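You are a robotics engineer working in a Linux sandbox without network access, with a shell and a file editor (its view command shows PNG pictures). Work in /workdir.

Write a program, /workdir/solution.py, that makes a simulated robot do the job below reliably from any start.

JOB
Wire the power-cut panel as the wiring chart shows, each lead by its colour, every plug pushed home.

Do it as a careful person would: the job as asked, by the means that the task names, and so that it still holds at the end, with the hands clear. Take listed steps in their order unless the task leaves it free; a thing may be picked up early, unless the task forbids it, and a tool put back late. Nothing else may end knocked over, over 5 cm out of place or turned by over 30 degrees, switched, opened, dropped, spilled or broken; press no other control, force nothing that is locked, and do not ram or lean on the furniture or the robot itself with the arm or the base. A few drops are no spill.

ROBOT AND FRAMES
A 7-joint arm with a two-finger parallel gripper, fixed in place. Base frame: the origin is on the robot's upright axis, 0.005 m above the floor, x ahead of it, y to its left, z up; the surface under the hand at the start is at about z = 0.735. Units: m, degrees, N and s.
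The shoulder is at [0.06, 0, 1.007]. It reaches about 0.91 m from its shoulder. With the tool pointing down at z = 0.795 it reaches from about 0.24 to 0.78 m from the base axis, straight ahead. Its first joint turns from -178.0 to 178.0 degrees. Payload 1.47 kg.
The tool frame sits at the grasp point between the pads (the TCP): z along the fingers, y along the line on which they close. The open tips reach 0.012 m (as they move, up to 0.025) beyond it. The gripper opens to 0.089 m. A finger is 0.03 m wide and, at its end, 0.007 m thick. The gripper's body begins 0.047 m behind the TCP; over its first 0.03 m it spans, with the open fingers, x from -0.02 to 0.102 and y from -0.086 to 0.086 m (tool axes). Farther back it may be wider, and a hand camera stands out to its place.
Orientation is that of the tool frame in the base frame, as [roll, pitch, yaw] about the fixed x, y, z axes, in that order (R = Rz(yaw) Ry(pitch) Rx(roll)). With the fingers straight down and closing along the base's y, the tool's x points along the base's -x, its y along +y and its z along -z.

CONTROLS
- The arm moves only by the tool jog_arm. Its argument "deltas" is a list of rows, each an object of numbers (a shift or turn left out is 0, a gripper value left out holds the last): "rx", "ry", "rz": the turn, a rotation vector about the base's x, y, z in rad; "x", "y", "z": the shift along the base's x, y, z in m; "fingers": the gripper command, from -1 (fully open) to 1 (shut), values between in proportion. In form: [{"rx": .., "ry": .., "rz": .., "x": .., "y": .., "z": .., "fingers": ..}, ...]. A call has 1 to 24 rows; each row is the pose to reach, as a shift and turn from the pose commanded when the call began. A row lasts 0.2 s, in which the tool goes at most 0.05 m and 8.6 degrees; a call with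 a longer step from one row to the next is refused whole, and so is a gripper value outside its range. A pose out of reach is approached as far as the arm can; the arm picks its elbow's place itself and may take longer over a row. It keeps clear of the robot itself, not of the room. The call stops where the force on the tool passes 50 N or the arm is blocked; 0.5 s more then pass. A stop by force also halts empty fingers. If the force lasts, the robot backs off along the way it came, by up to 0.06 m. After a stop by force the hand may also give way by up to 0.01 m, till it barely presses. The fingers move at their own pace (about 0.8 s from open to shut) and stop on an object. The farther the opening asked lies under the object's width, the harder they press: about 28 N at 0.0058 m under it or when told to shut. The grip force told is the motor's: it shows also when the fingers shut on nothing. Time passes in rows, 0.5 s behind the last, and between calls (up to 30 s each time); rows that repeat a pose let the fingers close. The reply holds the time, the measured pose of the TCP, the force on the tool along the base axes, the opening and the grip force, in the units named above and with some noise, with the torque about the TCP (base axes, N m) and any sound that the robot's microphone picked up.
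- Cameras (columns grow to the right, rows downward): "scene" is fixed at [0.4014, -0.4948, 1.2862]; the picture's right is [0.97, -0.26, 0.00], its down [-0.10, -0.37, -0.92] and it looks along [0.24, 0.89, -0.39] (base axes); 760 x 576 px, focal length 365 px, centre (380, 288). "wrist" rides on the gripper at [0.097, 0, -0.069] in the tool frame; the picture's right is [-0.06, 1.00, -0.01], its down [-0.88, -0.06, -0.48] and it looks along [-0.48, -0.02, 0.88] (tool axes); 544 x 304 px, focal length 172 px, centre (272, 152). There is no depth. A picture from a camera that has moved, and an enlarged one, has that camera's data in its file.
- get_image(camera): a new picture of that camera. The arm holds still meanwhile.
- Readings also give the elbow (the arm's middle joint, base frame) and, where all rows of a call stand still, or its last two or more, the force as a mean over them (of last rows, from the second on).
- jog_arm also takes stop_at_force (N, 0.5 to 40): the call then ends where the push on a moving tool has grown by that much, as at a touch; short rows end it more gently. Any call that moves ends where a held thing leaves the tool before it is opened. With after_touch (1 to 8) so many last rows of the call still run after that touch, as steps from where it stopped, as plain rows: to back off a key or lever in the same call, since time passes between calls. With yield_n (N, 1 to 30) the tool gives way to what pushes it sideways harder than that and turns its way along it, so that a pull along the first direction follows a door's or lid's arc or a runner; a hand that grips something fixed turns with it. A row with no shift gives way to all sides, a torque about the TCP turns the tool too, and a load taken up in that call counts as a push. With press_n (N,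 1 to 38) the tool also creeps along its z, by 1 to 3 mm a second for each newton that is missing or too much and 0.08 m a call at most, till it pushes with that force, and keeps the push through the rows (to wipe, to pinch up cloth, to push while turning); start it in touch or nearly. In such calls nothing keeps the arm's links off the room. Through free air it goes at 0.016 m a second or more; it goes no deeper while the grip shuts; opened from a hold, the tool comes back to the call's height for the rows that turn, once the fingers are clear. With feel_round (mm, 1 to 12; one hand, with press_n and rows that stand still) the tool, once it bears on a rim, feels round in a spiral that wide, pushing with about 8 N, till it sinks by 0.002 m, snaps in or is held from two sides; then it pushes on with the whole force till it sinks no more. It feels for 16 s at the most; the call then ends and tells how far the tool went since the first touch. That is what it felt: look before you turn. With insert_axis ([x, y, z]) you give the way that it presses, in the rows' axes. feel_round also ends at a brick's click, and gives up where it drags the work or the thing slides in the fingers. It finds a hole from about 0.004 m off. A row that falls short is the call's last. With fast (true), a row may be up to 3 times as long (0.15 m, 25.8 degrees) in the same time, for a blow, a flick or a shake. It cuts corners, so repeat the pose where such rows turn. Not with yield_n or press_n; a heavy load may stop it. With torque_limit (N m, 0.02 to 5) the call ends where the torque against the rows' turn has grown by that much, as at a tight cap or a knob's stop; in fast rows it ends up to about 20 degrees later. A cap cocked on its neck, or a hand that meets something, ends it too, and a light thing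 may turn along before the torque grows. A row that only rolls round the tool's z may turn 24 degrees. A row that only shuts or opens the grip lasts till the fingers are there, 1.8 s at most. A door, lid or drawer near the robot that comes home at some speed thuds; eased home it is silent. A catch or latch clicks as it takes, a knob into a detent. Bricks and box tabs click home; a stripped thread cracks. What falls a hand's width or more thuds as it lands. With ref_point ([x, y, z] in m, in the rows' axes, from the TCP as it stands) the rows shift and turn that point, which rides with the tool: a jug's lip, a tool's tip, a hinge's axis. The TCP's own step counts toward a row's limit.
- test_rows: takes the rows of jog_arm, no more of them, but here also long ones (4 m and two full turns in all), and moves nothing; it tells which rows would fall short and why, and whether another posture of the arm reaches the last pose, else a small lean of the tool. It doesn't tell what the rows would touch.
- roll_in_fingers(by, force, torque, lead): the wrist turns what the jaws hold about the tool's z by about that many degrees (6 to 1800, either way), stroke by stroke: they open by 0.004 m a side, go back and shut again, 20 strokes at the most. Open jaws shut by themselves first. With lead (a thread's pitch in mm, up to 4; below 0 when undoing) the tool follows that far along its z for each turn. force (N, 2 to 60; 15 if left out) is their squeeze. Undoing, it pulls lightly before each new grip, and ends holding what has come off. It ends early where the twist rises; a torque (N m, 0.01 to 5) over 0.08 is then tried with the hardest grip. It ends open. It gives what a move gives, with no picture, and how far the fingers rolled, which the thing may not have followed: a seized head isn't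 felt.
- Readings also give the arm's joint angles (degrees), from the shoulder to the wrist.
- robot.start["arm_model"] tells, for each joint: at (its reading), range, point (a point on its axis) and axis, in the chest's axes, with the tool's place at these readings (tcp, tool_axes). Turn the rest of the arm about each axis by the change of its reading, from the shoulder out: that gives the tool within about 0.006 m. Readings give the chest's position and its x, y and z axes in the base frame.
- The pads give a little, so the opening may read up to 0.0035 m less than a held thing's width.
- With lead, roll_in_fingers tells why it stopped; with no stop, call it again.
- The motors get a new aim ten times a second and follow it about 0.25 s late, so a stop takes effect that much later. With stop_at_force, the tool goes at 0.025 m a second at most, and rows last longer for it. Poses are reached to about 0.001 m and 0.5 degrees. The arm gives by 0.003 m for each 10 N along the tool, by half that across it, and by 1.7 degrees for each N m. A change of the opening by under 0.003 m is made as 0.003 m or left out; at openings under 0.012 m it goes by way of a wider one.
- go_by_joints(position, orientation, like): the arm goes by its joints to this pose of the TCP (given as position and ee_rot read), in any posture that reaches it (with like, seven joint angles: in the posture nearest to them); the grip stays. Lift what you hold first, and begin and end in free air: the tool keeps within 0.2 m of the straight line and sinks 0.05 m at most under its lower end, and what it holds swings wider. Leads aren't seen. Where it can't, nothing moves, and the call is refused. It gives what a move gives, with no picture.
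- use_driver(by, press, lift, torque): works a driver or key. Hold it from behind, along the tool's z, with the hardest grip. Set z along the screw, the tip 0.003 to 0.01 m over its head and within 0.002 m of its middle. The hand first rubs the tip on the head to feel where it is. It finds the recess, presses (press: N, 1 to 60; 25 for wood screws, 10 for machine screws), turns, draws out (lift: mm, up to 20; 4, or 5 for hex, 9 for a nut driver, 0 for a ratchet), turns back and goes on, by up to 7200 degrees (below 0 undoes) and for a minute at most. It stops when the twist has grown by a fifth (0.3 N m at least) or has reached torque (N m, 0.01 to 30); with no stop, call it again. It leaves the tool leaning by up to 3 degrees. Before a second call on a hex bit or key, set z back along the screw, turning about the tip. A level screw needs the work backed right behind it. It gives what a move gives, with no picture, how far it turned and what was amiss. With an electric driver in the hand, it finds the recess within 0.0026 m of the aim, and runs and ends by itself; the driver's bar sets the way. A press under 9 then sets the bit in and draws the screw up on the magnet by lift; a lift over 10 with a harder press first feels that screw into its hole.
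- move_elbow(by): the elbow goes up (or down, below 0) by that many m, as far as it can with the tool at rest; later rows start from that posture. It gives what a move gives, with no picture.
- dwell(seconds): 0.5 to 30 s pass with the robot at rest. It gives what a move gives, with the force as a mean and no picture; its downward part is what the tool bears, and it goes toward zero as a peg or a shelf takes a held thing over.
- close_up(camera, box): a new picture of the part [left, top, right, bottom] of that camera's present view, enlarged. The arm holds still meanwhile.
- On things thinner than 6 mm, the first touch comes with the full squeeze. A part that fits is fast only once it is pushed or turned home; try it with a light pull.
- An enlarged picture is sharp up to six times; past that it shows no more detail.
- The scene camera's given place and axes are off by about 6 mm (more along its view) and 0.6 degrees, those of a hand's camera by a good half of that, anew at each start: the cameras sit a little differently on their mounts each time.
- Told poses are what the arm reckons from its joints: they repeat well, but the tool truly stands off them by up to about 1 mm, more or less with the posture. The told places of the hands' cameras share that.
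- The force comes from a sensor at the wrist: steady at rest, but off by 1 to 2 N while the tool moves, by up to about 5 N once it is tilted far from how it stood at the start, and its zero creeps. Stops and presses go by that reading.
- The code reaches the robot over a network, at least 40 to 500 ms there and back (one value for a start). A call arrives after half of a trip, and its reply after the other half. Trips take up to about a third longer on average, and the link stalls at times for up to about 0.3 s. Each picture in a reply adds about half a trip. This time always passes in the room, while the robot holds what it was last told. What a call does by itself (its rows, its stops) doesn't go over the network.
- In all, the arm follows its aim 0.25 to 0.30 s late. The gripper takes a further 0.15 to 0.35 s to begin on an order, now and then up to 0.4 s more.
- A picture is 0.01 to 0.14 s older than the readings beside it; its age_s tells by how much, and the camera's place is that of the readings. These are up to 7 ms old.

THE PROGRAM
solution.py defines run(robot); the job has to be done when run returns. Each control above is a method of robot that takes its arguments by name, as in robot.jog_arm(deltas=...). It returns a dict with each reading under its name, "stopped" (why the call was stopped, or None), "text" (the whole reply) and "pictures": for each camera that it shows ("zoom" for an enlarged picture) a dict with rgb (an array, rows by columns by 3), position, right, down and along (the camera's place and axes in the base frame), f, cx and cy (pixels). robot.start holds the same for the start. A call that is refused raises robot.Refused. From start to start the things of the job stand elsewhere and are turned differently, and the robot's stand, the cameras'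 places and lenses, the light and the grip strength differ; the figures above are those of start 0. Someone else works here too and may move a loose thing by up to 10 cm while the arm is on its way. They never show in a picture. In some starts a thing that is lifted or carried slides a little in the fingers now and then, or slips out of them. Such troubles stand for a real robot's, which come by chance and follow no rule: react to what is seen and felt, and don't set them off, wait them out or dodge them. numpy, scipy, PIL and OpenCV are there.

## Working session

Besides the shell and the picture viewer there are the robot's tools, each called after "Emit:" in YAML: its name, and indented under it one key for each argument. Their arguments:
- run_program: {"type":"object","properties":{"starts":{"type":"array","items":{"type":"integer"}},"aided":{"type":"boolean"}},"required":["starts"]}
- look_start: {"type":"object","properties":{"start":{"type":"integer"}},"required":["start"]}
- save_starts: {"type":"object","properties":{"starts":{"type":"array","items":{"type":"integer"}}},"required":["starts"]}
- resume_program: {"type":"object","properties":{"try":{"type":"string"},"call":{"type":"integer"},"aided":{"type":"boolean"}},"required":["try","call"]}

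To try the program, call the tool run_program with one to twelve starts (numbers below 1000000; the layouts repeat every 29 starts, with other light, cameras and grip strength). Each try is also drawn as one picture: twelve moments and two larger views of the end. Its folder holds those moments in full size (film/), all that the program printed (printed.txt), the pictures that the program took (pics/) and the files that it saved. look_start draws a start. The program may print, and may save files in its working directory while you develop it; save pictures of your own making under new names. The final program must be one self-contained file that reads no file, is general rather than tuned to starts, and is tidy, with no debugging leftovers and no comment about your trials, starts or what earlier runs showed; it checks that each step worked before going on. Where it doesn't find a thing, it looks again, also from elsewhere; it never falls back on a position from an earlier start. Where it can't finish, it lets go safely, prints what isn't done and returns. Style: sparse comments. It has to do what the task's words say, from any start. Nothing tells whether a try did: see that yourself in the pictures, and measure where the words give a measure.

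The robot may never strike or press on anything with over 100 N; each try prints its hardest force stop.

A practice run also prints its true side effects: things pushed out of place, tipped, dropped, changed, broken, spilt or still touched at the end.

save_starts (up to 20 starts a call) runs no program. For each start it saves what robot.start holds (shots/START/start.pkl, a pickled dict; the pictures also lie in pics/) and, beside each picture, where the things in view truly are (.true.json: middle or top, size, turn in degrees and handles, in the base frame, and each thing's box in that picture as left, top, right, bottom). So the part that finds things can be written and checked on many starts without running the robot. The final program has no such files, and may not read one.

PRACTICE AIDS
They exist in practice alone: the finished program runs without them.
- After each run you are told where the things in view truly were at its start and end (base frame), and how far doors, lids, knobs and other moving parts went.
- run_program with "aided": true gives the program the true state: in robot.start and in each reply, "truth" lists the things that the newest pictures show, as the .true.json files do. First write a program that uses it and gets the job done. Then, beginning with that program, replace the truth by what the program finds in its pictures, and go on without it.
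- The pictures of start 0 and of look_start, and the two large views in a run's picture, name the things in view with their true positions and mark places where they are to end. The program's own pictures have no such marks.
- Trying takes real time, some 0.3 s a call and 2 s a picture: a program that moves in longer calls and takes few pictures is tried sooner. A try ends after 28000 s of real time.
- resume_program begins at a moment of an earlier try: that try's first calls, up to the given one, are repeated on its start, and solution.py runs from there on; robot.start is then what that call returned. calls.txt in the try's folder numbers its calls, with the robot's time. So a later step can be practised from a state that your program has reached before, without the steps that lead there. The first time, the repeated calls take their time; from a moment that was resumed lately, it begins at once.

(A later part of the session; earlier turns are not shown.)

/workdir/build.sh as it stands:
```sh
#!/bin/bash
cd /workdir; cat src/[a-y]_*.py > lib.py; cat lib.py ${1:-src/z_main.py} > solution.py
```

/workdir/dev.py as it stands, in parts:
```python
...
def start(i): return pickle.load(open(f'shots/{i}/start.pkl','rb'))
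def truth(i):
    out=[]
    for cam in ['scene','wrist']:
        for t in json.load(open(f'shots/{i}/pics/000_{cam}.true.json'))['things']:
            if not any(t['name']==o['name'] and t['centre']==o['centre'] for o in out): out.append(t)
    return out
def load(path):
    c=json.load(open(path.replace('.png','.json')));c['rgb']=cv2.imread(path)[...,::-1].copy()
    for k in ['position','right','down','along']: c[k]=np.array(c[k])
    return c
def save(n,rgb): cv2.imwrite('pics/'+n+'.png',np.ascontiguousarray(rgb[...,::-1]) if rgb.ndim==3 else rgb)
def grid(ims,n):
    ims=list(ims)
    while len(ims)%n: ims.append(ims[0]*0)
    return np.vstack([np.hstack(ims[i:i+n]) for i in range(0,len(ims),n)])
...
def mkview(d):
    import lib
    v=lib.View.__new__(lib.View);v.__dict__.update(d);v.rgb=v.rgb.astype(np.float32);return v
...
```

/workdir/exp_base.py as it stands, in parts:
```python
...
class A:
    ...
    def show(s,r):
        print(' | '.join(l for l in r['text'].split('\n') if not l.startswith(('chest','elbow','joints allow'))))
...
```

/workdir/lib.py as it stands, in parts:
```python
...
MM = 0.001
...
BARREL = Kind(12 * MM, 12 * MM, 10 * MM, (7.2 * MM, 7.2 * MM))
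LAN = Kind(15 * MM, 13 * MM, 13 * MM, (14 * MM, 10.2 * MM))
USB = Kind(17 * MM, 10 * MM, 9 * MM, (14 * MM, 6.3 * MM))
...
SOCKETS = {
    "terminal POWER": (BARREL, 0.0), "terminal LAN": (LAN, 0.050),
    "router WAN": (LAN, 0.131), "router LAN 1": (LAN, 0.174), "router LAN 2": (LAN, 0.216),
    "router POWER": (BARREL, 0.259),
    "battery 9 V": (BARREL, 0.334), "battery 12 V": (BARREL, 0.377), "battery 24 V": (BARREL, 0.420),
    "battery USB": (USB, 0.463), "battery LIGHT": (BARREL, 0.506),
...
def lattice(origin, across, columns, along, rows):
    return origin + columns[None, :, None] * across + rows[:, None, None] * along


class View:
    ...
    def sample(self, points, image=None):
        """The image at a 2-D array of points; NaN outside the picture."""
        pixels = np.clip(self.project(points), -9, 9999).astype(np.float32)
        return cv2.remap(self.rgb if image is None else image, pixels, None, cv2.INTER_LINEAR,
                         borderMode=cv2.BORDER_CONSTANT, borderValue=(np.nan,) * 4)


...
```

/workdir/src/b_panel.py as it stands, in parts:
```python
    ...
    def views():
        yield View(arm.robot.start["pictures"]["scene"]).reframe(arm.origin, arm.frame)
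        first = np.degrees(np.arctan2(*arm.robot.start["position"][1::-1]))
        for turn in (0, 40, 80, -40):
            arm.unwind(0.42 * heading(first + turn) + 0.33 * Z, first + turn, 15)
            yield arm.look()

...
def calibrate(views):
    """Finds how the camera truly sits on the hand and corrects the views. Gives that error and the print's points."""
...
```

Emit:
run_program:
  starts: [0,1,8,10,13]
  aided: true

```text
start 0: the program ran to its end; ended at 50 s after 42 calls; force stops 0; side effects: none; picture: runs/009_start0/film.png
truly, at the start (base frame, m): red lead middle [0.22, 0.38, 0.737]; red plug middle [0.02, 0.503, 0.741], turned 79.0 degrees; red plug middle [0.413, 0.236, 0.741], turned -96.0 degrees; black lead middle [0.228, 0.505, 0.738]; black plug middle [0.121, 0.615, 0.741], turned 24.0 degrees; black plug middle [0.376, 0.454, 0.741], turned -101.0 degrees; yellow lead middle [0.149, 0.528, 0.738]; yellow plug middle [0.011, 0.586, 0.741], turned 75.0 degrees; yellow plug middle [0.272, 0.442, 0.741], turned -113.0 degrees; blue lead middle [0.44, 0.307, 0.738]; blue plug middle [0.156, 0.449, 0.742], turned 63.0 degrees; blue plug middle [0.682, 0.119, 0.741], turned -157.0 degrees; white lead middle [0.527, 0.295, 0.739]; white plug middle [0.416, 0.345, 0.74], turned 39.0 degrees; white plug middle [0.655, 0.258, 0.742], turned -107.0 degrees; green lead middle [0.617, 0.277, 0.739]
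truly, at the end (base frame, m): red lead middle [0.22, 0.38, 0.737]; red plug middle [0.02, 0.503, 0.741], turned 79.0 degrees; red plug middle [0.413, 0.236, 0.741], turned -96.0 degrees; black lead middle [0.228, 0.505, 0.738]; black plug middle [0.121, 0.615, 0.741], turned 24.0 degrees; black plug middle [0.376, 0.454, 0.741], turned -101.0 degrees; yellow lead middle [0.149, 0.528, 0.738]; yellow plug middle [0.011, 0.586, 0.741], turned 75.0 degrees; yellow plug middle [0.272, 0.442, 0.741], turned -113.0 degrees; blue lead middle [0.44, 0.307, 0.738]; blue plug middle [0.156, 0.449, 0.742], turned 63.0 degrees; blue plug middle [0.682, 0.119, 0.741], turned -157.0 degrees; white lead middle [0.527, 0.295, 0.739]; white plug middle [0.416, 0.345, 0.74], turned 39.0 degrees; white plug middle [0.655, 0.258, 0.742], turned -107.0 degrees; green lead middle [0.617, 0.277, 0.739]
[0.096 0.667 0.   ] -32.25 [-4.1 -4.3  3.3  0.4 -2.1 -2.4] 1133 [0.2451, -0.0052, 1.24]

start 1: the program ran to its end; ended at 49 s after 42 calls; force stops 0; side effects: none; picture: runs/009_start1/film.png
truly, at the start (base frame, m): red lead middle [0.485, 0.016, 0.749]; red plug middle [0.349, 0.245, 0.752], turned 34.0 degrees; red plug middle [0.618, -0.213, 0.752], turned -143.0 degrees; black lead middle [0.427, 0.183, 0.749]; black plug middle [0.322, 0.304, 0.752], turned 49.0 degrees; black plug middle [0.526, 0.055, 0.752], turned -140.0 degrees; yellow lead middle [0.43, 0.233, 0.749]; yellow plug middle [0.393, 0.376, 0.752], turned 19.0 degrees; yellow plug middle [0.527, 0.134, 0.752], turned -110.0 degrees; blue lead middle [0.537, -0.073, 0.749]; blue plug middle [0.36, 0.19, 0.752], turned 36.0 degrees; blue plug middle [0.72, -0.333, 0.752], turned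 -145.0 degrees; white lead middle [0.671, -0.177, 0.749]; white plug middle [0.589, -0.077, 0.751], turned 70.0 degrees; white plug middle [0.729, -0.301, 0.752], turned -157.0 degrees; green lead middle [0.719, -0.173, 0.75]
truly, at the end (base frame, m): red lead middle [0.485, 0.016, 0.749]; red plug middle [0.349, 0.245, 0.752], turned 34.0 degrees; red plug middle [0.618, -0.213, 0.752], turned -143.0 degrees; black lead middle [0.427, 0.183, 0.749]; black plug middle [0.322, 0.304, 0.752], turned 49.0 degrees; black plug middle [0.526, 0.055, 0.752], turned -140.0 degrees; yellow lead middle [0.43, 0.233, 0.749]; yellow plug middle [0.393, 0.376, 0.752], turned 19.0 degrees; yellow plug middle [0.527, 0.134, 0.752], turned -110.0 degrees; blue lead middle [0.537, -0.073, 0.749]; blue plug middle [0.36, 0.19, 0.752], turned 36.0 degrees; blue plug middle [0.72, -0.333, 0.752], turned -145.0 degrees; white lead middle [0.671, -0.177, 0.749]; white plug middle [0.589, -0.077, 0.751], turned 70.0 degrees; white plug middle [0.729, -0.301, 0.752], turned -157.0 degrees; green lead middle [0.719, -0.173, 0.75]
[0.411 0.399 0.   ] -58.0 [ 2.1 -6.1 -7.3  0.5 -3.7 -4.6] 963 [0.2989, 0.005, 1.1851]

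start 8: the program ran to its end; ended at 48 s after 42 calls; force stops 0; side effects: none; picture: runs/009_start8/film.png
truly, at the start (base frame, m): red lead middle [0.322, 0.397, 0.734]; red plug middle [0.105, 0.499, 0.737], turned 101.0 degrees; red plug middle [0.524, 0.233, 0.737], turned -124.0 degrees; black lead middle [0.327, 0.509, 0.734]; black plug middle [0.212, 0.601, 0.737], turned 49.0 degrees; black plug middle [0.458, 0.429, 0.737], turned -131.0 degrees; yellow lead middle [0.213, 0.546, 0.734]; yellow plug middle [0.108, 0.659, 0.738], turned 39.0 degrees; yellow plug middle [0.326, 0.443, 0.738], turned -133.0 degrees; blue lead middle [0.486, 0.315, 0.734]; blue plug middle [0.213, 0.471, 0.738], turned 53.0 degrees; blue plug middle [0.779, 0.202, 0.738], turned -131.0 degrees; white lead middle [0.662, 0.25, 0.736]; white plug middle [0.561, 0.325, 0.736], turned 70.0 degrees; white plug middle [0.72, 0.131, 0.737], turned -162.0 degrees; green lead middle [0.634, 0.32, 0.735]
truly, at the end (base frame, m): red lead middle [0.322, 0.397, 0.734]; red plug middle [0.105, 0.499, 0.737], turned 101.0 degrees; red plug middle [0.524, 0.233, 0.737], turned -124.0 degrees; black lead middle [0.327, 0.509, 0.734]; black plug middle [0.212, 0.601, 0.737], turned 49.0 degrees; black plug middle [0.458, 0.429, 0.737], turned -131.0 degrees; yellow lead middle [0.213, 0.546, 0.734]; yellow plug middle [0.108, 0.659, 0.738], turned 39.0 degrees; yellow plug middle [0.326, 0.443, 0.738], turned -133.0 degrees; blue lead middle [0.486, 0.315, 0.734]; blue plug middle [0.213, 0.471, 0.738], turned 53.0 degrees; blue plug middle [0.779, 0.202, 0.738], turned -131.0 degrees; white lead middle [0.662, 0.25, 0.736]; white plug middle [0.561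, 0.325, 0.736], turned 70.0 degrees; white plug middle [0.72, 0.131, 0.737], turned -162.0 degrees; green lead middle [0.634, 0.32, 0.735]
[0.124 0.677 0.   ] -33.0 [-1.7 -3.3 -0.1 -4.6  9.8  1. ] 1016 [0.267, -0.0231, 1.2198]

start 10: the program ran to its end; ended at 58 s after 42 calls; force stops 0; side effects: none; picture: runs/009_start10/film.png
truly, at the start (base frame, m): red lead middle [0.354, 0.335, 0.742]; red plug middle [0.121, 0.466, 0.745], turned 61.0 degrees; red plug middle [0.586, 0.204, 0.745], turned -119.0 degrees; black lead middle [0.399, 0.421, 0.742]; black plug middle [0.288, 0.536, 0.745], turned 44.0 degrees; black plug middle [0.511, 0.316, 0.745], turned -155.0 degrees; yellow lead middle [0.265, 0.451, 0.742]; yellow plug middle [0.121, 0.496, 0.746], turned 74.0 degrees; yellow plug middle [0.393, 0.37, 0.746], turned -134.0 degrees; blue lead middle [0.478, 0.23, 0.742]; blue plug middle [0.257, 0.431, 0.746], turned 15.0 degrees; blue plug middle [0.755, 0.077, 0.746], turned -119.0 degrees; white lead middle [0.731, 0.121, 0.742]; white plug middle [0.636, 0.203, 0.744], turned 23.0 degrees; white plug middle [0.859, 0.097, 0.745], turned -101.0 degrees; green lead middle [0.728, 0.221, 0.743]
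truly, at the end (base frame, m): red lead middle [0.354, 0.335, 0.742]; red plug middle [0.121, 0.466, 0.745], turned 61.0 degrees; red plug middle [0.586, 0.204, 0.745], turned -119.0 degrees; black lead middle [0.399, 0.421, 0.742]; black plug middle [0.288, 0.536, 0.745], turned 44.0 degrees; black plug middle [0.511, 0.316, 0.745], turned -155.0 degrees; yellow lead middle [0.265, 0.451, 0.742]; yellow plug middle [0.121, 0.496, 0.746], turned 74.0 degrees; yellow plug middle [0.393, 0.37, 0.746], turned -134.0 degrees; blue lead middle [0.478, 0.23, 0.742]; blue plug middle [0.257, 0.431, 0.746], turned 15.0 degrees; blue plug middle [0.755, 0.077, 0.746], turned -119.0 degrees; white lead middle [0.731, 0.121, 0.742]; white plug middle [0.636, 0.203, 0.744], turned 23.0 degrees; white plug middle [0.859, 0.097, 0.745], turned -101.0 degrees; green lead middle [0.728, 0.221, 0.743]
[0.207 0.598 0.   ] -32.75 [-2.5  1.5  3.9  3.7  4.8 -8.9] 631 [0.3122, -0.065, 1.1507]

start 13: the program ran to its end; ended at 58 s after 42 calls; force stops 0; side effects: none; picture: runs/009_start13/film.png
truly, at the start (base frame, m): red lead middle [0.483, 0.188, 0.751]; red plug middle [0.273, 0.326, 0.754], turned 78.0 degrees; red plug middle [0.585, -0.035, 0.754], turned -174.0 degrees; black lead middle [0.494, 0.244, 0.751]; black plug middle [0.435, 0.389, 0.754], turned 14.0 degrees; black plug middle [0.601, 0.131, 0.754], turned -131.0 degrees; yellow lead middle [0.396, 0.29, 0.753]; yellow plug middle [0.316, 0.419, 0.755], turned 38.0 degrees; yellow plug middle [0.46, 0.151, 0.755], turned -148.0 degrees; blue lead middle [0.575, -0.042, 0.751]; blue plug middle [0.386, 0.2, 0.755], turned 26.0 degrees; blue plug middle [0.735, -0.274, 0.755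], turned 167.0 degrees; white lead middle [0.747, -0.162, 0.757]; white plug middle [0.657, -0.061, 0.757], turned 42.0 degrees; white plug middle [0.814, -0.259, 0.754], turned -83.0 degrees; green lead middle [0.727, -0.119, 0.752]
truly, at the end (base frame, m): red lead middle [0.483, 0.188, 0.751]; red plug middle [0.273, 0.326, 0.754], turned 78.0 degrees; red plug middle [0.585, -0.035, 0.754], turned -174.0 degrees; black lead middle [0.494, 0.244, 0.751]; black plug middle [0.435, 0.389, 0.754], turned 14.0 degrees; black plug middle [0.601, 0.131, 0.754], turned -131.0 degrees; yellow lead middle [0.396, 0.29, 0.753]; yellow plug middle [0.316, 0.419, 0.755], turned 38.0 degrees; yellow plug middle [0.46, 0.151, 0.755], turned -148.0 degrees; blue lead middle [0.575, -0.042, 0.751]; blue plug middle [0.386, 0.2, 0.755], turned 26.0 degrees; blue plug middle [0.735, -0.274, 0.755], turned 167.0 degrees; white lead middle [0.747, -0.162, 0.757]; white plug middle [0.657, -0.061, 0.757], turned 42.0 degrees; white plug middle [0.814, -0.259, 0.754], turned -83.0 degrees; green lead middle [0.727, -0.119, 0.752]
[0.43  0.444 0.   ] -55.75 [-4.1 -2.4  0.3  0.1 -3.1  7.1] 994 [0.264, -0.185, 1.119]
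```

```bash
cd /workdir && cat >> src/b_panel.py <<'E'
def rim_strength(face, kind, cell):
    """How much the face, a log-brightness picture, looks like a dark hole in a light rim on all four sides."""
    half = np.array(kind.rim) / 2
    x, z = np.meshgrid(*[np.arange(-n, n + 1) * cell for n in (half / cell).astype(int) + 5])
    if kind is BARREL:
        outside, upright = np.hypot(x, z) - half[0], abs(x) > abs(z)
    else:
        outside, upright = np.maximum(abs(x) - half[0], abs(z) - half[1]), abs(x) - half[0] > abs(z) - half[1]
    rim, hole = np.exp(-(outside / (0.45 * MM)) ** 2), np.exp(-((outside + 1.3 * MM) / (0.45 * MM)) ** 2)
    sides = [upright & (x < 0), upright & (x > 0), ~upright & (z < 0), ~upright & (z > 0)]
    steps = [cv2.filter2D(face, -1, rim * side / rim[side].sum() - hole * side / hole[side].sum()) for side in sides]
    return np.prod(np.maximum(steps, 0), 0) ** 0.25


def nearest_point(eyes, through):
    """The point nearest to all these lines, and how far each passes from it."""
    lines = (through - eyes) / np.linalg.norm(through - eyes, axis=1)[:, None]
    across = np.eye(3) - lines[:, :, None] * lines[:, None]
    point = np.linalg.solve(across.sum(0), np.einsum("nij,nj->i", across, eyes))
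    return point, np.linalg.norm(np.einsum("nij,nj->ni", across, point - eyes), axis=1)


def find_sockets(views, print_points):
    """Triangulates the sockets that at least two views show."""
    cell = 0.25 * MM
    top = np.median(print_points[print_points[:, 0] < 0.27, 2])
    front = np.percentile(print_points[print_points[:, 2] > top - 2 * MM, 1], 5) - 8 * MM
    points = lattice(np.array([0, front, top - 0.0185]), X, np.arange(-0.06, 0.72, cell), Z, np.arange(-0.016, 0.016, cell))
    maps = {kind: [] for kind in (BARREL, LAN, USB)}
    for view in views:
        face = np.log(view.sample(points).mean(2) + 20)
        inside = cv2.erode(np.isfinite(face).astype(np.uint8), np.ones((49, 69)), borderValue=0)
        for kind in maps:
            maps[kind].append(inside * rim_strength(np.nan_to_num(face), kind, cell))
    xs = points[0, :, 0]
    along = {kind: ndimage.gaussian_filter1d(np.max(maps[kind], axis=(0, 1)) ** 2, 3 * MM / cell) for kind in maps}
    fits = [(shift, scale) for shift in np.arange(-0.04, 0.04, MM) for scale in np.arange(0.93, 1.07, 0.004)]
    shift, scale = max(fits, key=lambda f: sum(np.interp(f[0] + f[1] * x, xs, along[kind]) ** 0.5
                                               for kind, x in SOCKETS.values()))
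    sockets = {}
    for name, (kind, x) in SOCKETS.items():
        window = abs(xs - shift - scale * x) < 0.012
        peaks = np.array([m[:, window].max() for m in maps[kind]])
        spots = np.array([points[:, window].reshape(-1, 3)[m[:, window].argmax()] for m in maps[kind]])
        use = list(np.flatnonzero(peaks > max(0.03, 0.3 * peaks.max())))
        while len(use) > 1 and name not in sockets:
            point, miss = nearest_point(np.array([views[i].pos for i in use]), spots[use])
            if miss.max() < 0.7 * MM:
                sockets[name] = point
            use.pop(miss.argmax())
    return sockets


E
./build.sh src/z_collect.py; cat > t2.py <<'E'
from dev import *
import lib,glob,time,re
np.set_printoptions(precision=1)
ims=[]
for f in sorted(glob.glob('runs/00[89]*/data.pkl')):
    D=pickle.load(open(f,'rb'));V=[mkview(v) for v in D['raw']];i=int(re.findall(r'start(\d+)',f)[0])
    t=time.time();e,P=lib.calibrate(V);t1=time.time()
    S=lib.find_sockets(V,P);A=np.array(list(S.values()))
    tz=np.median([t['foot_top_z'][0] for t in truth(i) if 'plug' in t['name']])-0.735
    print(i,len(S),'%.1f %.1f'%(t1-t,time.time()-t1),'h %.1f top %.1f front %.1f'%((A[:,2].mean()-tz)*1e3,(np.median(P[P[:,0]<0.27,2])-A[:,2].mean())*1e3,(np.percentile(P[:,1],5)-A[:,1].mean())*1e3),A[0]*1e3,(A[:,0]-A[0,0])*1e3)
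    print('   y',(A[:,1]-A[:,1].mean())*1e3,'z',(A[:,2]-A[:,2].mean())*1e3)
    ims.append(cv2.resize(D['chart']['rgb'],None,fx=0.55,fy=0.55,interpolation=cv2.INTER_AREA))
save('m1',grid(ims,4))
E
python3 t2.py
```

```text
11 13 1.2 3.1 h 35.7 top 18.0 front 7.7 [ 3.6  8.2 47.4] [  0.   50.  131.2 174.3 216.3 259.3 334.5 377.7 420.7 463.8 506.7 592.8 648.7]
   y [ 0.9  0.3  0.6  0.3  0.2  0.4  0.4 -0.1 -0.3 -0.5 -0.7 -0.8 -0.8] z [-0.3  0.3 -0.2  0.1  0.1 -0.1 -0.3  0.1  0.1  0.1  0.   0.1 -0. ]
2 13 1.2 3.0 h 33.2 top 18.1 front 4.1 [-1.2 22.6 34.1] [  0.   49.9 130.8 173.7 215.9 258.8 333.9 377.  420.1 463.2 506.1 592.1 648.2]
   y [-0.2 -0.5 -0.5 -0.3 -0.2 -0.2  0.1  0.1  0.2  0.2  0.1  0.5  0.8] z [-0.1  0.3  0.3  0.1  0.   0.2 -0.1 -0.  -0.1 -0.1  0.2 -0.3 -0.4]
3 13 1.1 3.0 h 32.0 top 17.9 front 7.8 [  1.  -13.9  46.7] [  0.   49.5 130.8 173.8 215.9 258.8 333.8 376.9 419.8 462.8 505.7 591.7 647.8]
   y [-2.1 -1.9 -0.9 -0.7 -0.4  0.   0.2  0.3  0.4  0.6  0.9  1.5  2. ] z [ 0.7  0.8 -0.   0.1 -0.1 -0.3 -0.3 -0.1 -0.1 -0.1 -0.  -0.2 -0.4]
6 13 1.1 3.0 h 34.0 top 17.9 front 5.3 [-3.7 -2.3 47. ] [  0.   50.  131.2 174.2 216.2 259.1 334.1 377.1 420.1 463.1 505.9 592.1 648.1]
   y [-4.3 -3.9 -2.3 -1.8 -1.3 -0.8  0.2  0.7  1.1  1.9  2.4  3.8  4.3] z [-0.   0.4 -0.2 -0.1 -0.1 -0.  -0.   0.1  0.2  0.1  0.  -0.2 -0. ]
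7 13 1.2 3.1 h 35.8 top 17.7 front 8.6 [-2.  -8.2 32.6] [  0.   50.2 130.9 173.9 215.9 258.7 333.7 376.9 419.8 462.8 505.7 591.6 647.6]
   y [ 2.4  2.2  1.1  0.6  0.4  0.2 -0.1 -0.3 -0.5 -0.8 -1.2 -1.8 -2.4] z [-1.1 -1.3  5.6 -0.1 -0.2 -0.2 -0.4 -0.5 -0.6 -0.5 -0.4 -0.2  0.1]
0 13 1.2 3.1 h 33.8 top 18.1 front 8.4 [-7.9 -3.6 33.7] [  0.   50.2 131.1 174.2 216.2 259.2 334.2 377.2 420.2 463.2 506.1 592.2 648.2]
   y [-0.2 -0.2 -0.2 -0.2 -0.1 -0.1  0.1  0.1  0.   0.1  0.2  0.2  0.3] z [-0.1 -0.2  0.   0.1  0.   0.  -0.1 -0.   0.1  0.  -0.1  0.1  0.1]
1 13 1.2 3.0 h 32.0 top 17.8 front 7.8 [-3.7 -0.6 42.7] [  0.   50.2 130.9 173.9 215.9 258.9 333.7 376.9 419.7 462.7 505.5 591.3 647.3]
   y [-1.  -0.8 -0.7 -0.5 -0.3  0.   0.   0.   0.1  0.5  0.7  1.   1. ] z [-0.2 -0.4 -0.1 -0.1 -0.  -0.3  0.2  0.2  0.4  0.   0.   0.   0.2]
10 13 1.1 3.1 h 31.8 top 17.2 front 3.3 [-3.9 -0.5 36.4] [  0.   49.9 130.6 173.5 215.2 260.3 332.7 375.9 418.7 461.9 504.6 590.4 646.5]
   y [-2.5 -1.1 -0.7 -0.6 -0.4 -0.1  0.3  0.5  0.4  0.6  1.   1.3  1.4] z [ 0.6 -1.1 -1.  -0.7 -0.6  6.7 -0.6 -1.  -0.6 -0.6 -0.7 -0.4 -0.1]
13 13 1.1 3.1 h 34.3 top 17.9 front 8.4 [-11.7  -8.6  47.5] [  0.   49.9 131.1 174.1 216.2 259.4 334.5 377.5 420.6 463.7 506.7 592.8 648.8]
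   y [ 1.7  1.2  1.1  1.   0.7  0.5 -0.  -0.2 -0.4 -0.8 -1.1 -1.8 -1.8] z [ 0.2  0.4 -0.1 -0.5 -0.2 -0.3 -0.  -0.1 -0.2  0.1  0.2  0.4  0.2]
8 13 1.3 3.1 h 34.6 top 18.0 front 8.4 [ 2.7  3.8 31.2] [  0.   49.9 130.9 173.8 215.8 258.8 333.9 376.9 419.9 463.  505.9 591.8 647.8]
   y [-1.4 -0.7 -0.7 -0.5 -0.3 -0.1  0.2  0.3  0.4  0.5  0.6  0.8  0.8] z [ 0.7 -0.   0.2  0.  -0.  -0.1 -0.2 -0.2 -0.1 -0.2  0.  -0.  -0. ]
```

View /workdir/pics/m1.png

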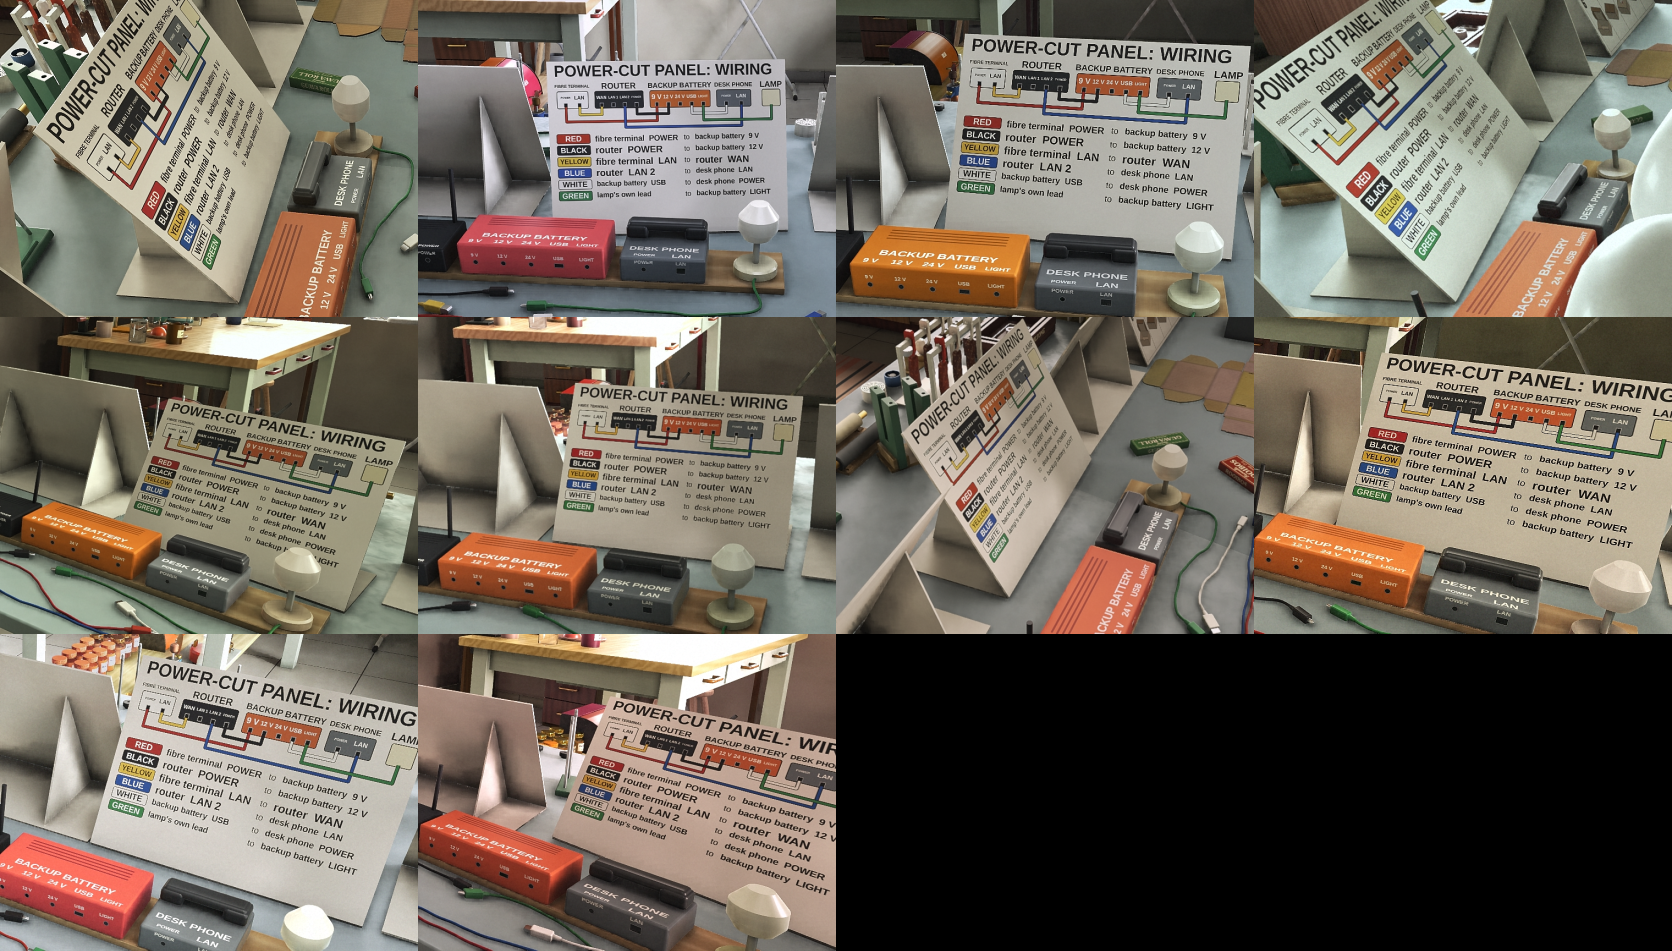

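```bash
cd /workdir && ls && cat build.sh && cat src/a_base.py
```

```text
ba1.py
build.sh
cal0.npy
dev.py
exp_base.py
g1.py
lib.py
pics
runs
shots
solution.py
src
start0
t1.py
t2.py
tools_ov.py
#!/bin/bash
cd /workdir; cat src/[a-y]_*.py > lib.py; cat lib.py ${1:-src/z_main.py} > solution.py
"""Wires the power-cut panel: six leads, each plug pushed home in the socket that the chart names.

Once the panel is found, all work is done in its frame: x along the row of sockets, y into the
devices, z up from the table, with the origin under the leftmost socket.
"""
from collections import namedtuple

import cv2
import numpy as np
from scipy import ndimage
from scipy.optimize import least_squares
from scipy.spatial.transform import Rotation

MM = 0.001
X, Y, Z = np.eye(3)
SURFACE = 0.735
FULL_OPENING = 0.0888

Kind = namedtuple("Kind", "width height tip rim")
BARREL = Kind(12 * MM, 12 * MM, 10 * MM, (7.2 * MM, 7.2 * MM))
LAN = Kind(15 * MM, 13 * MM, 13 * MM, (14 * MM, 10.2 * MM))
USB = Kind(17 * MM, 10 * MM, 9 * MM, (14 * MM, 6.3 * MM))
BODY = 28 * MM

# The sockets from left to right, with their kind and nominal distance from the first.
SOCKETS = {
    "terminal POWER": (BARREL, 0.0), "terminal LAN": (LAN, 0.050),
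    "router WAN": (LAN, 0.131), "router LAN 1": (LAN, 0.174), "router LAN 2": (LAN, 0.216),
    "router POWER": (BARREL, 0.259),
    "battery 9 V": (BARREL, 0.334), "battery 12 V": (BARREL, 0.377), "battery 24 V": (BARREL, 0.420),
    "battery USB": (USB, 0.463), "battery LIGHT": (BARREL, 0.506),
    "phone POWER": (BARREL, 0.591), "phone LAN": (LAN, 0.647),
}
CHART = {
    "red": ("terminal POWER", "battery 9 V"),
    "black": ("router POWER", "battery 12 V"),
    "yellow": ("terminal LAN", "router WAN"),
    "blue": ("router LAN 2", "phone LAN"),
    "white": ("battery USB", "phone POWER"),
    "green": ("battery LIGHT",),
}
SOCKET_HEIGHT = 0.0345


class GiveUp(Exception):
    pass


def heading(yaw):
    return np.array([np.cos(np.radians(yaw)), np.sin(np.radians(yaw)), 0.0])


def wrap(angle):
    return (angle + 180) % 360 - 180


def turned(yaw, pitch=0.0, roll=0.0):
    """Axes whose x has this heading and rises by pitch."""
    return Rotation.from_euler("ZYX", [yaw, -pitch, roll], degrees=True).as_matrix()


def hand_axes(yaw, lean, roll=0.0):
    """Fingers down and leaning toward the heading, with the camera on that side."""
    return turned(yaw, 0, roll) @ turned(0, lean, 180)


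def lattice(origin, across, columns, along, rows):
    return origin + columns[None, :, None] * across + rows[:, None, None] * along


class View:
    """A picture with its camera."""

    def __init__(self, picture):
        self.rgb = np.asarray(picture["rgb"], np.float32)
        self.pos = np.array(picture["position"], float)
        self.axes = Rotation.from_matrix(np.transpose([picture[k] for k in ("right", "down", "along")])).as_matrix()
        self.f = picture["f"]
        self.centre = np.array([picture["cx"], picture["cy"]]) - 0.5

    def correct(self, error):
        self.pos = self.pos + self.axes @ error[:3]
        self.axes = self.axes @ Rotation.from_rotvec(error[3:]).as_matrix()
        return self

    def reframe(self, origin, axes):
        self.pos, self.axes = axes.T @ (self.pos - origin), axes.T @ self.axes
        return self

    def project(self, points):
        local = (points - self.pos) @ self.axes
        return self.centre + self.f * local[..., :2] / np.maximum(local[..., 2:], 1e-3)

    def sample(self, points, image=None):
        """The image at a 2-D array of points; NaN outside the picture."""
        pixels = np.clip(self.project(points), -9, 9999).astype(np.float32)
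        return cv2.remap(self.rgb if image is None else image, pixels, None, cv2.INTER_LINEAR,
                         borderMode=cv2.BORDER_CONSTANT, borderValue=(np.nan,) * 4)


class Arm:
    """The robot's moves, readings and wrist pictures, in a frame of our choice."""

    def __init__(self, robot):
        self.robot = robot
        self.reply = robot.start
        self.origin, self.frame = np.zeros(3), np.eye(3)
        self.camera = View(robot.start["pictures"]["wrist"]).reframe(self.pos, self.axes)
        self.camera_error = np.zeros(6)
        self.reframe(SURFACE * Z)

    def reframe(self, origin, yaw=0.0):
        self.origin, self.frame = self.origin + self.frame @ origin, self.frame @ turned(yaw)

    @property
    def pos(self):
        return self.frame.T @ (self.reply["position"] - self.origin)

    @property
    def axes(self):
        return self.frame.T @ Rotation.from_euler("xyz", self.reply["ee_rot"], degrees=True).as_matrix()

    @property
    def force(self):
        return self.frame.T @ self.reply.get("mean force", self.reply["wrist_force"])

    @property
    def opening(self):
        return self.reply["opening"]

    @property
    def angles(self):
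        """Yaw (-90 to 270, so that the wrist never winds past the robot), lean and roll."""
        yaw, roll, lean = Rotation.from_matrix(self.axes @ turned(0, 0, 180)).as_euler("ZXY", degrees=True)
        return np.array([90 + wrap(yaw - 90), -lean, roll])

    def jog(self, steps, opening=None, **options):
        """Runs rows given as (shift, turn) six-vectors; tells whether they ran to their end."""
        rows = []
        for step in steps:
            values = np.r_[self.frame @ step[:3], self.frame @ step[3:]]
            rows.append(dict(zip(("x", "y", "z", "rx", "ry", "rz"), map(float, values))))
            if opening is not None:
                rows[-1]["fingers"] = float(np.clip(1 - 2 * opening / FULL_OPENING, -1, 1))
        self.reply = self.robot.jog_arm(deltas=rows, **options)
        return not self.reply["stopped"]

    def shift(self, by, step=0.03, settle=0, **options):
        count = int(np.clip(np.ceil(np.linalg.norm(by) / step), 1, 24 - settle))
        return self.jog([np.r_[by * min(1, (i + 1) / count), 0, 0, 0] for i in range(count + settle)], **options)

    def fingers(self, opening):
        self.shift(np.zeros(3), settle=4, opening=opening)

    def move(self, pos, yaw, lean, roll=0.0, step=0.04, settle=0, **options):
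        start, angles = self.pos, self.angles
        swing = np.array([90 + wrap(yaw - 90), lean, roll]) - angles
        count = int(max(np.linalg.norm(pos - start) / step, np.linalg.norm(swing) / 7)) + 1
        parts = np.minimum(1, np.arange(1, count + settle + 1) / count)
        for chunk in np.array_split(parts, (len(parts) + 23) // 24):
            here, axes = self.pos, self.axes
            steps = [np.r_[start + part * (pos - start) - here,
                           Rotation.from_matrix(hand_axes(*(angles + part * swing)) @ axes.T).as_rotvec()]
                     for part in chunk]
            if not self.jog(steps, **options) or np.linalg.norm(here + steps[-1][:3] - self.pos) > 8 * MM:
                return False
        return True

    def camera_to(self, pos, yaw, lean, **options):
        return self.move(pos - hand_axes(yaw, lean) @ self.camera.pos, yaw, lean, settle=1, **options)

    def unwind(self, pos, yaw, lean):
        """Goes to a pose in free air in the plain posture: elbow up, wrist near its middle."""
        target = self.origin + self.frame @ pos
        toward = target - self.reply["chest position"]
        orientation = Rotation.from_matrix(self.frame @ hand_axes(yaw, lean)).as_euler("xyz", degrees=True)
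        posture = [float(np.degrees(np.arctan2(toward[1], toward[0]))), 0, 0, 110, 0, 50, 0]
        try:
            self.reply = self.robot.go_by_joints(position=target.tolist(), orientation=orientation.tolist(),
                                                 like=posture)
        except self.robot.Refused:
            self.move(pos, yaw, lean)

    def look(self, at=None, zoom=1.0):
        if at is None:
            picture = self.robot.get_image(camera="wrist")["pictures"]["wrist"]
        else:
            size = np.array(self.camera.rgb.shape[1::-1])
            half = size / (2 * zoom)
            middle = np.clip(self.camera.project(self.axes.T @ (at - self.pos)), half, size - half)
            box = np.r_[middle - half, middle + half].tolist()
            picture = self.robot.close_up(camera="wrist", box=box)["pictures"]["zoom"]
        return View(picture).correct(self.camera_error).reframe(self.origin, self.frame)

    def zoom_for(self, span, distance):
        return float(np.clip(self.camera.rgb.shape[1] * distance / (span * self.camera.f), 1, 6))
```

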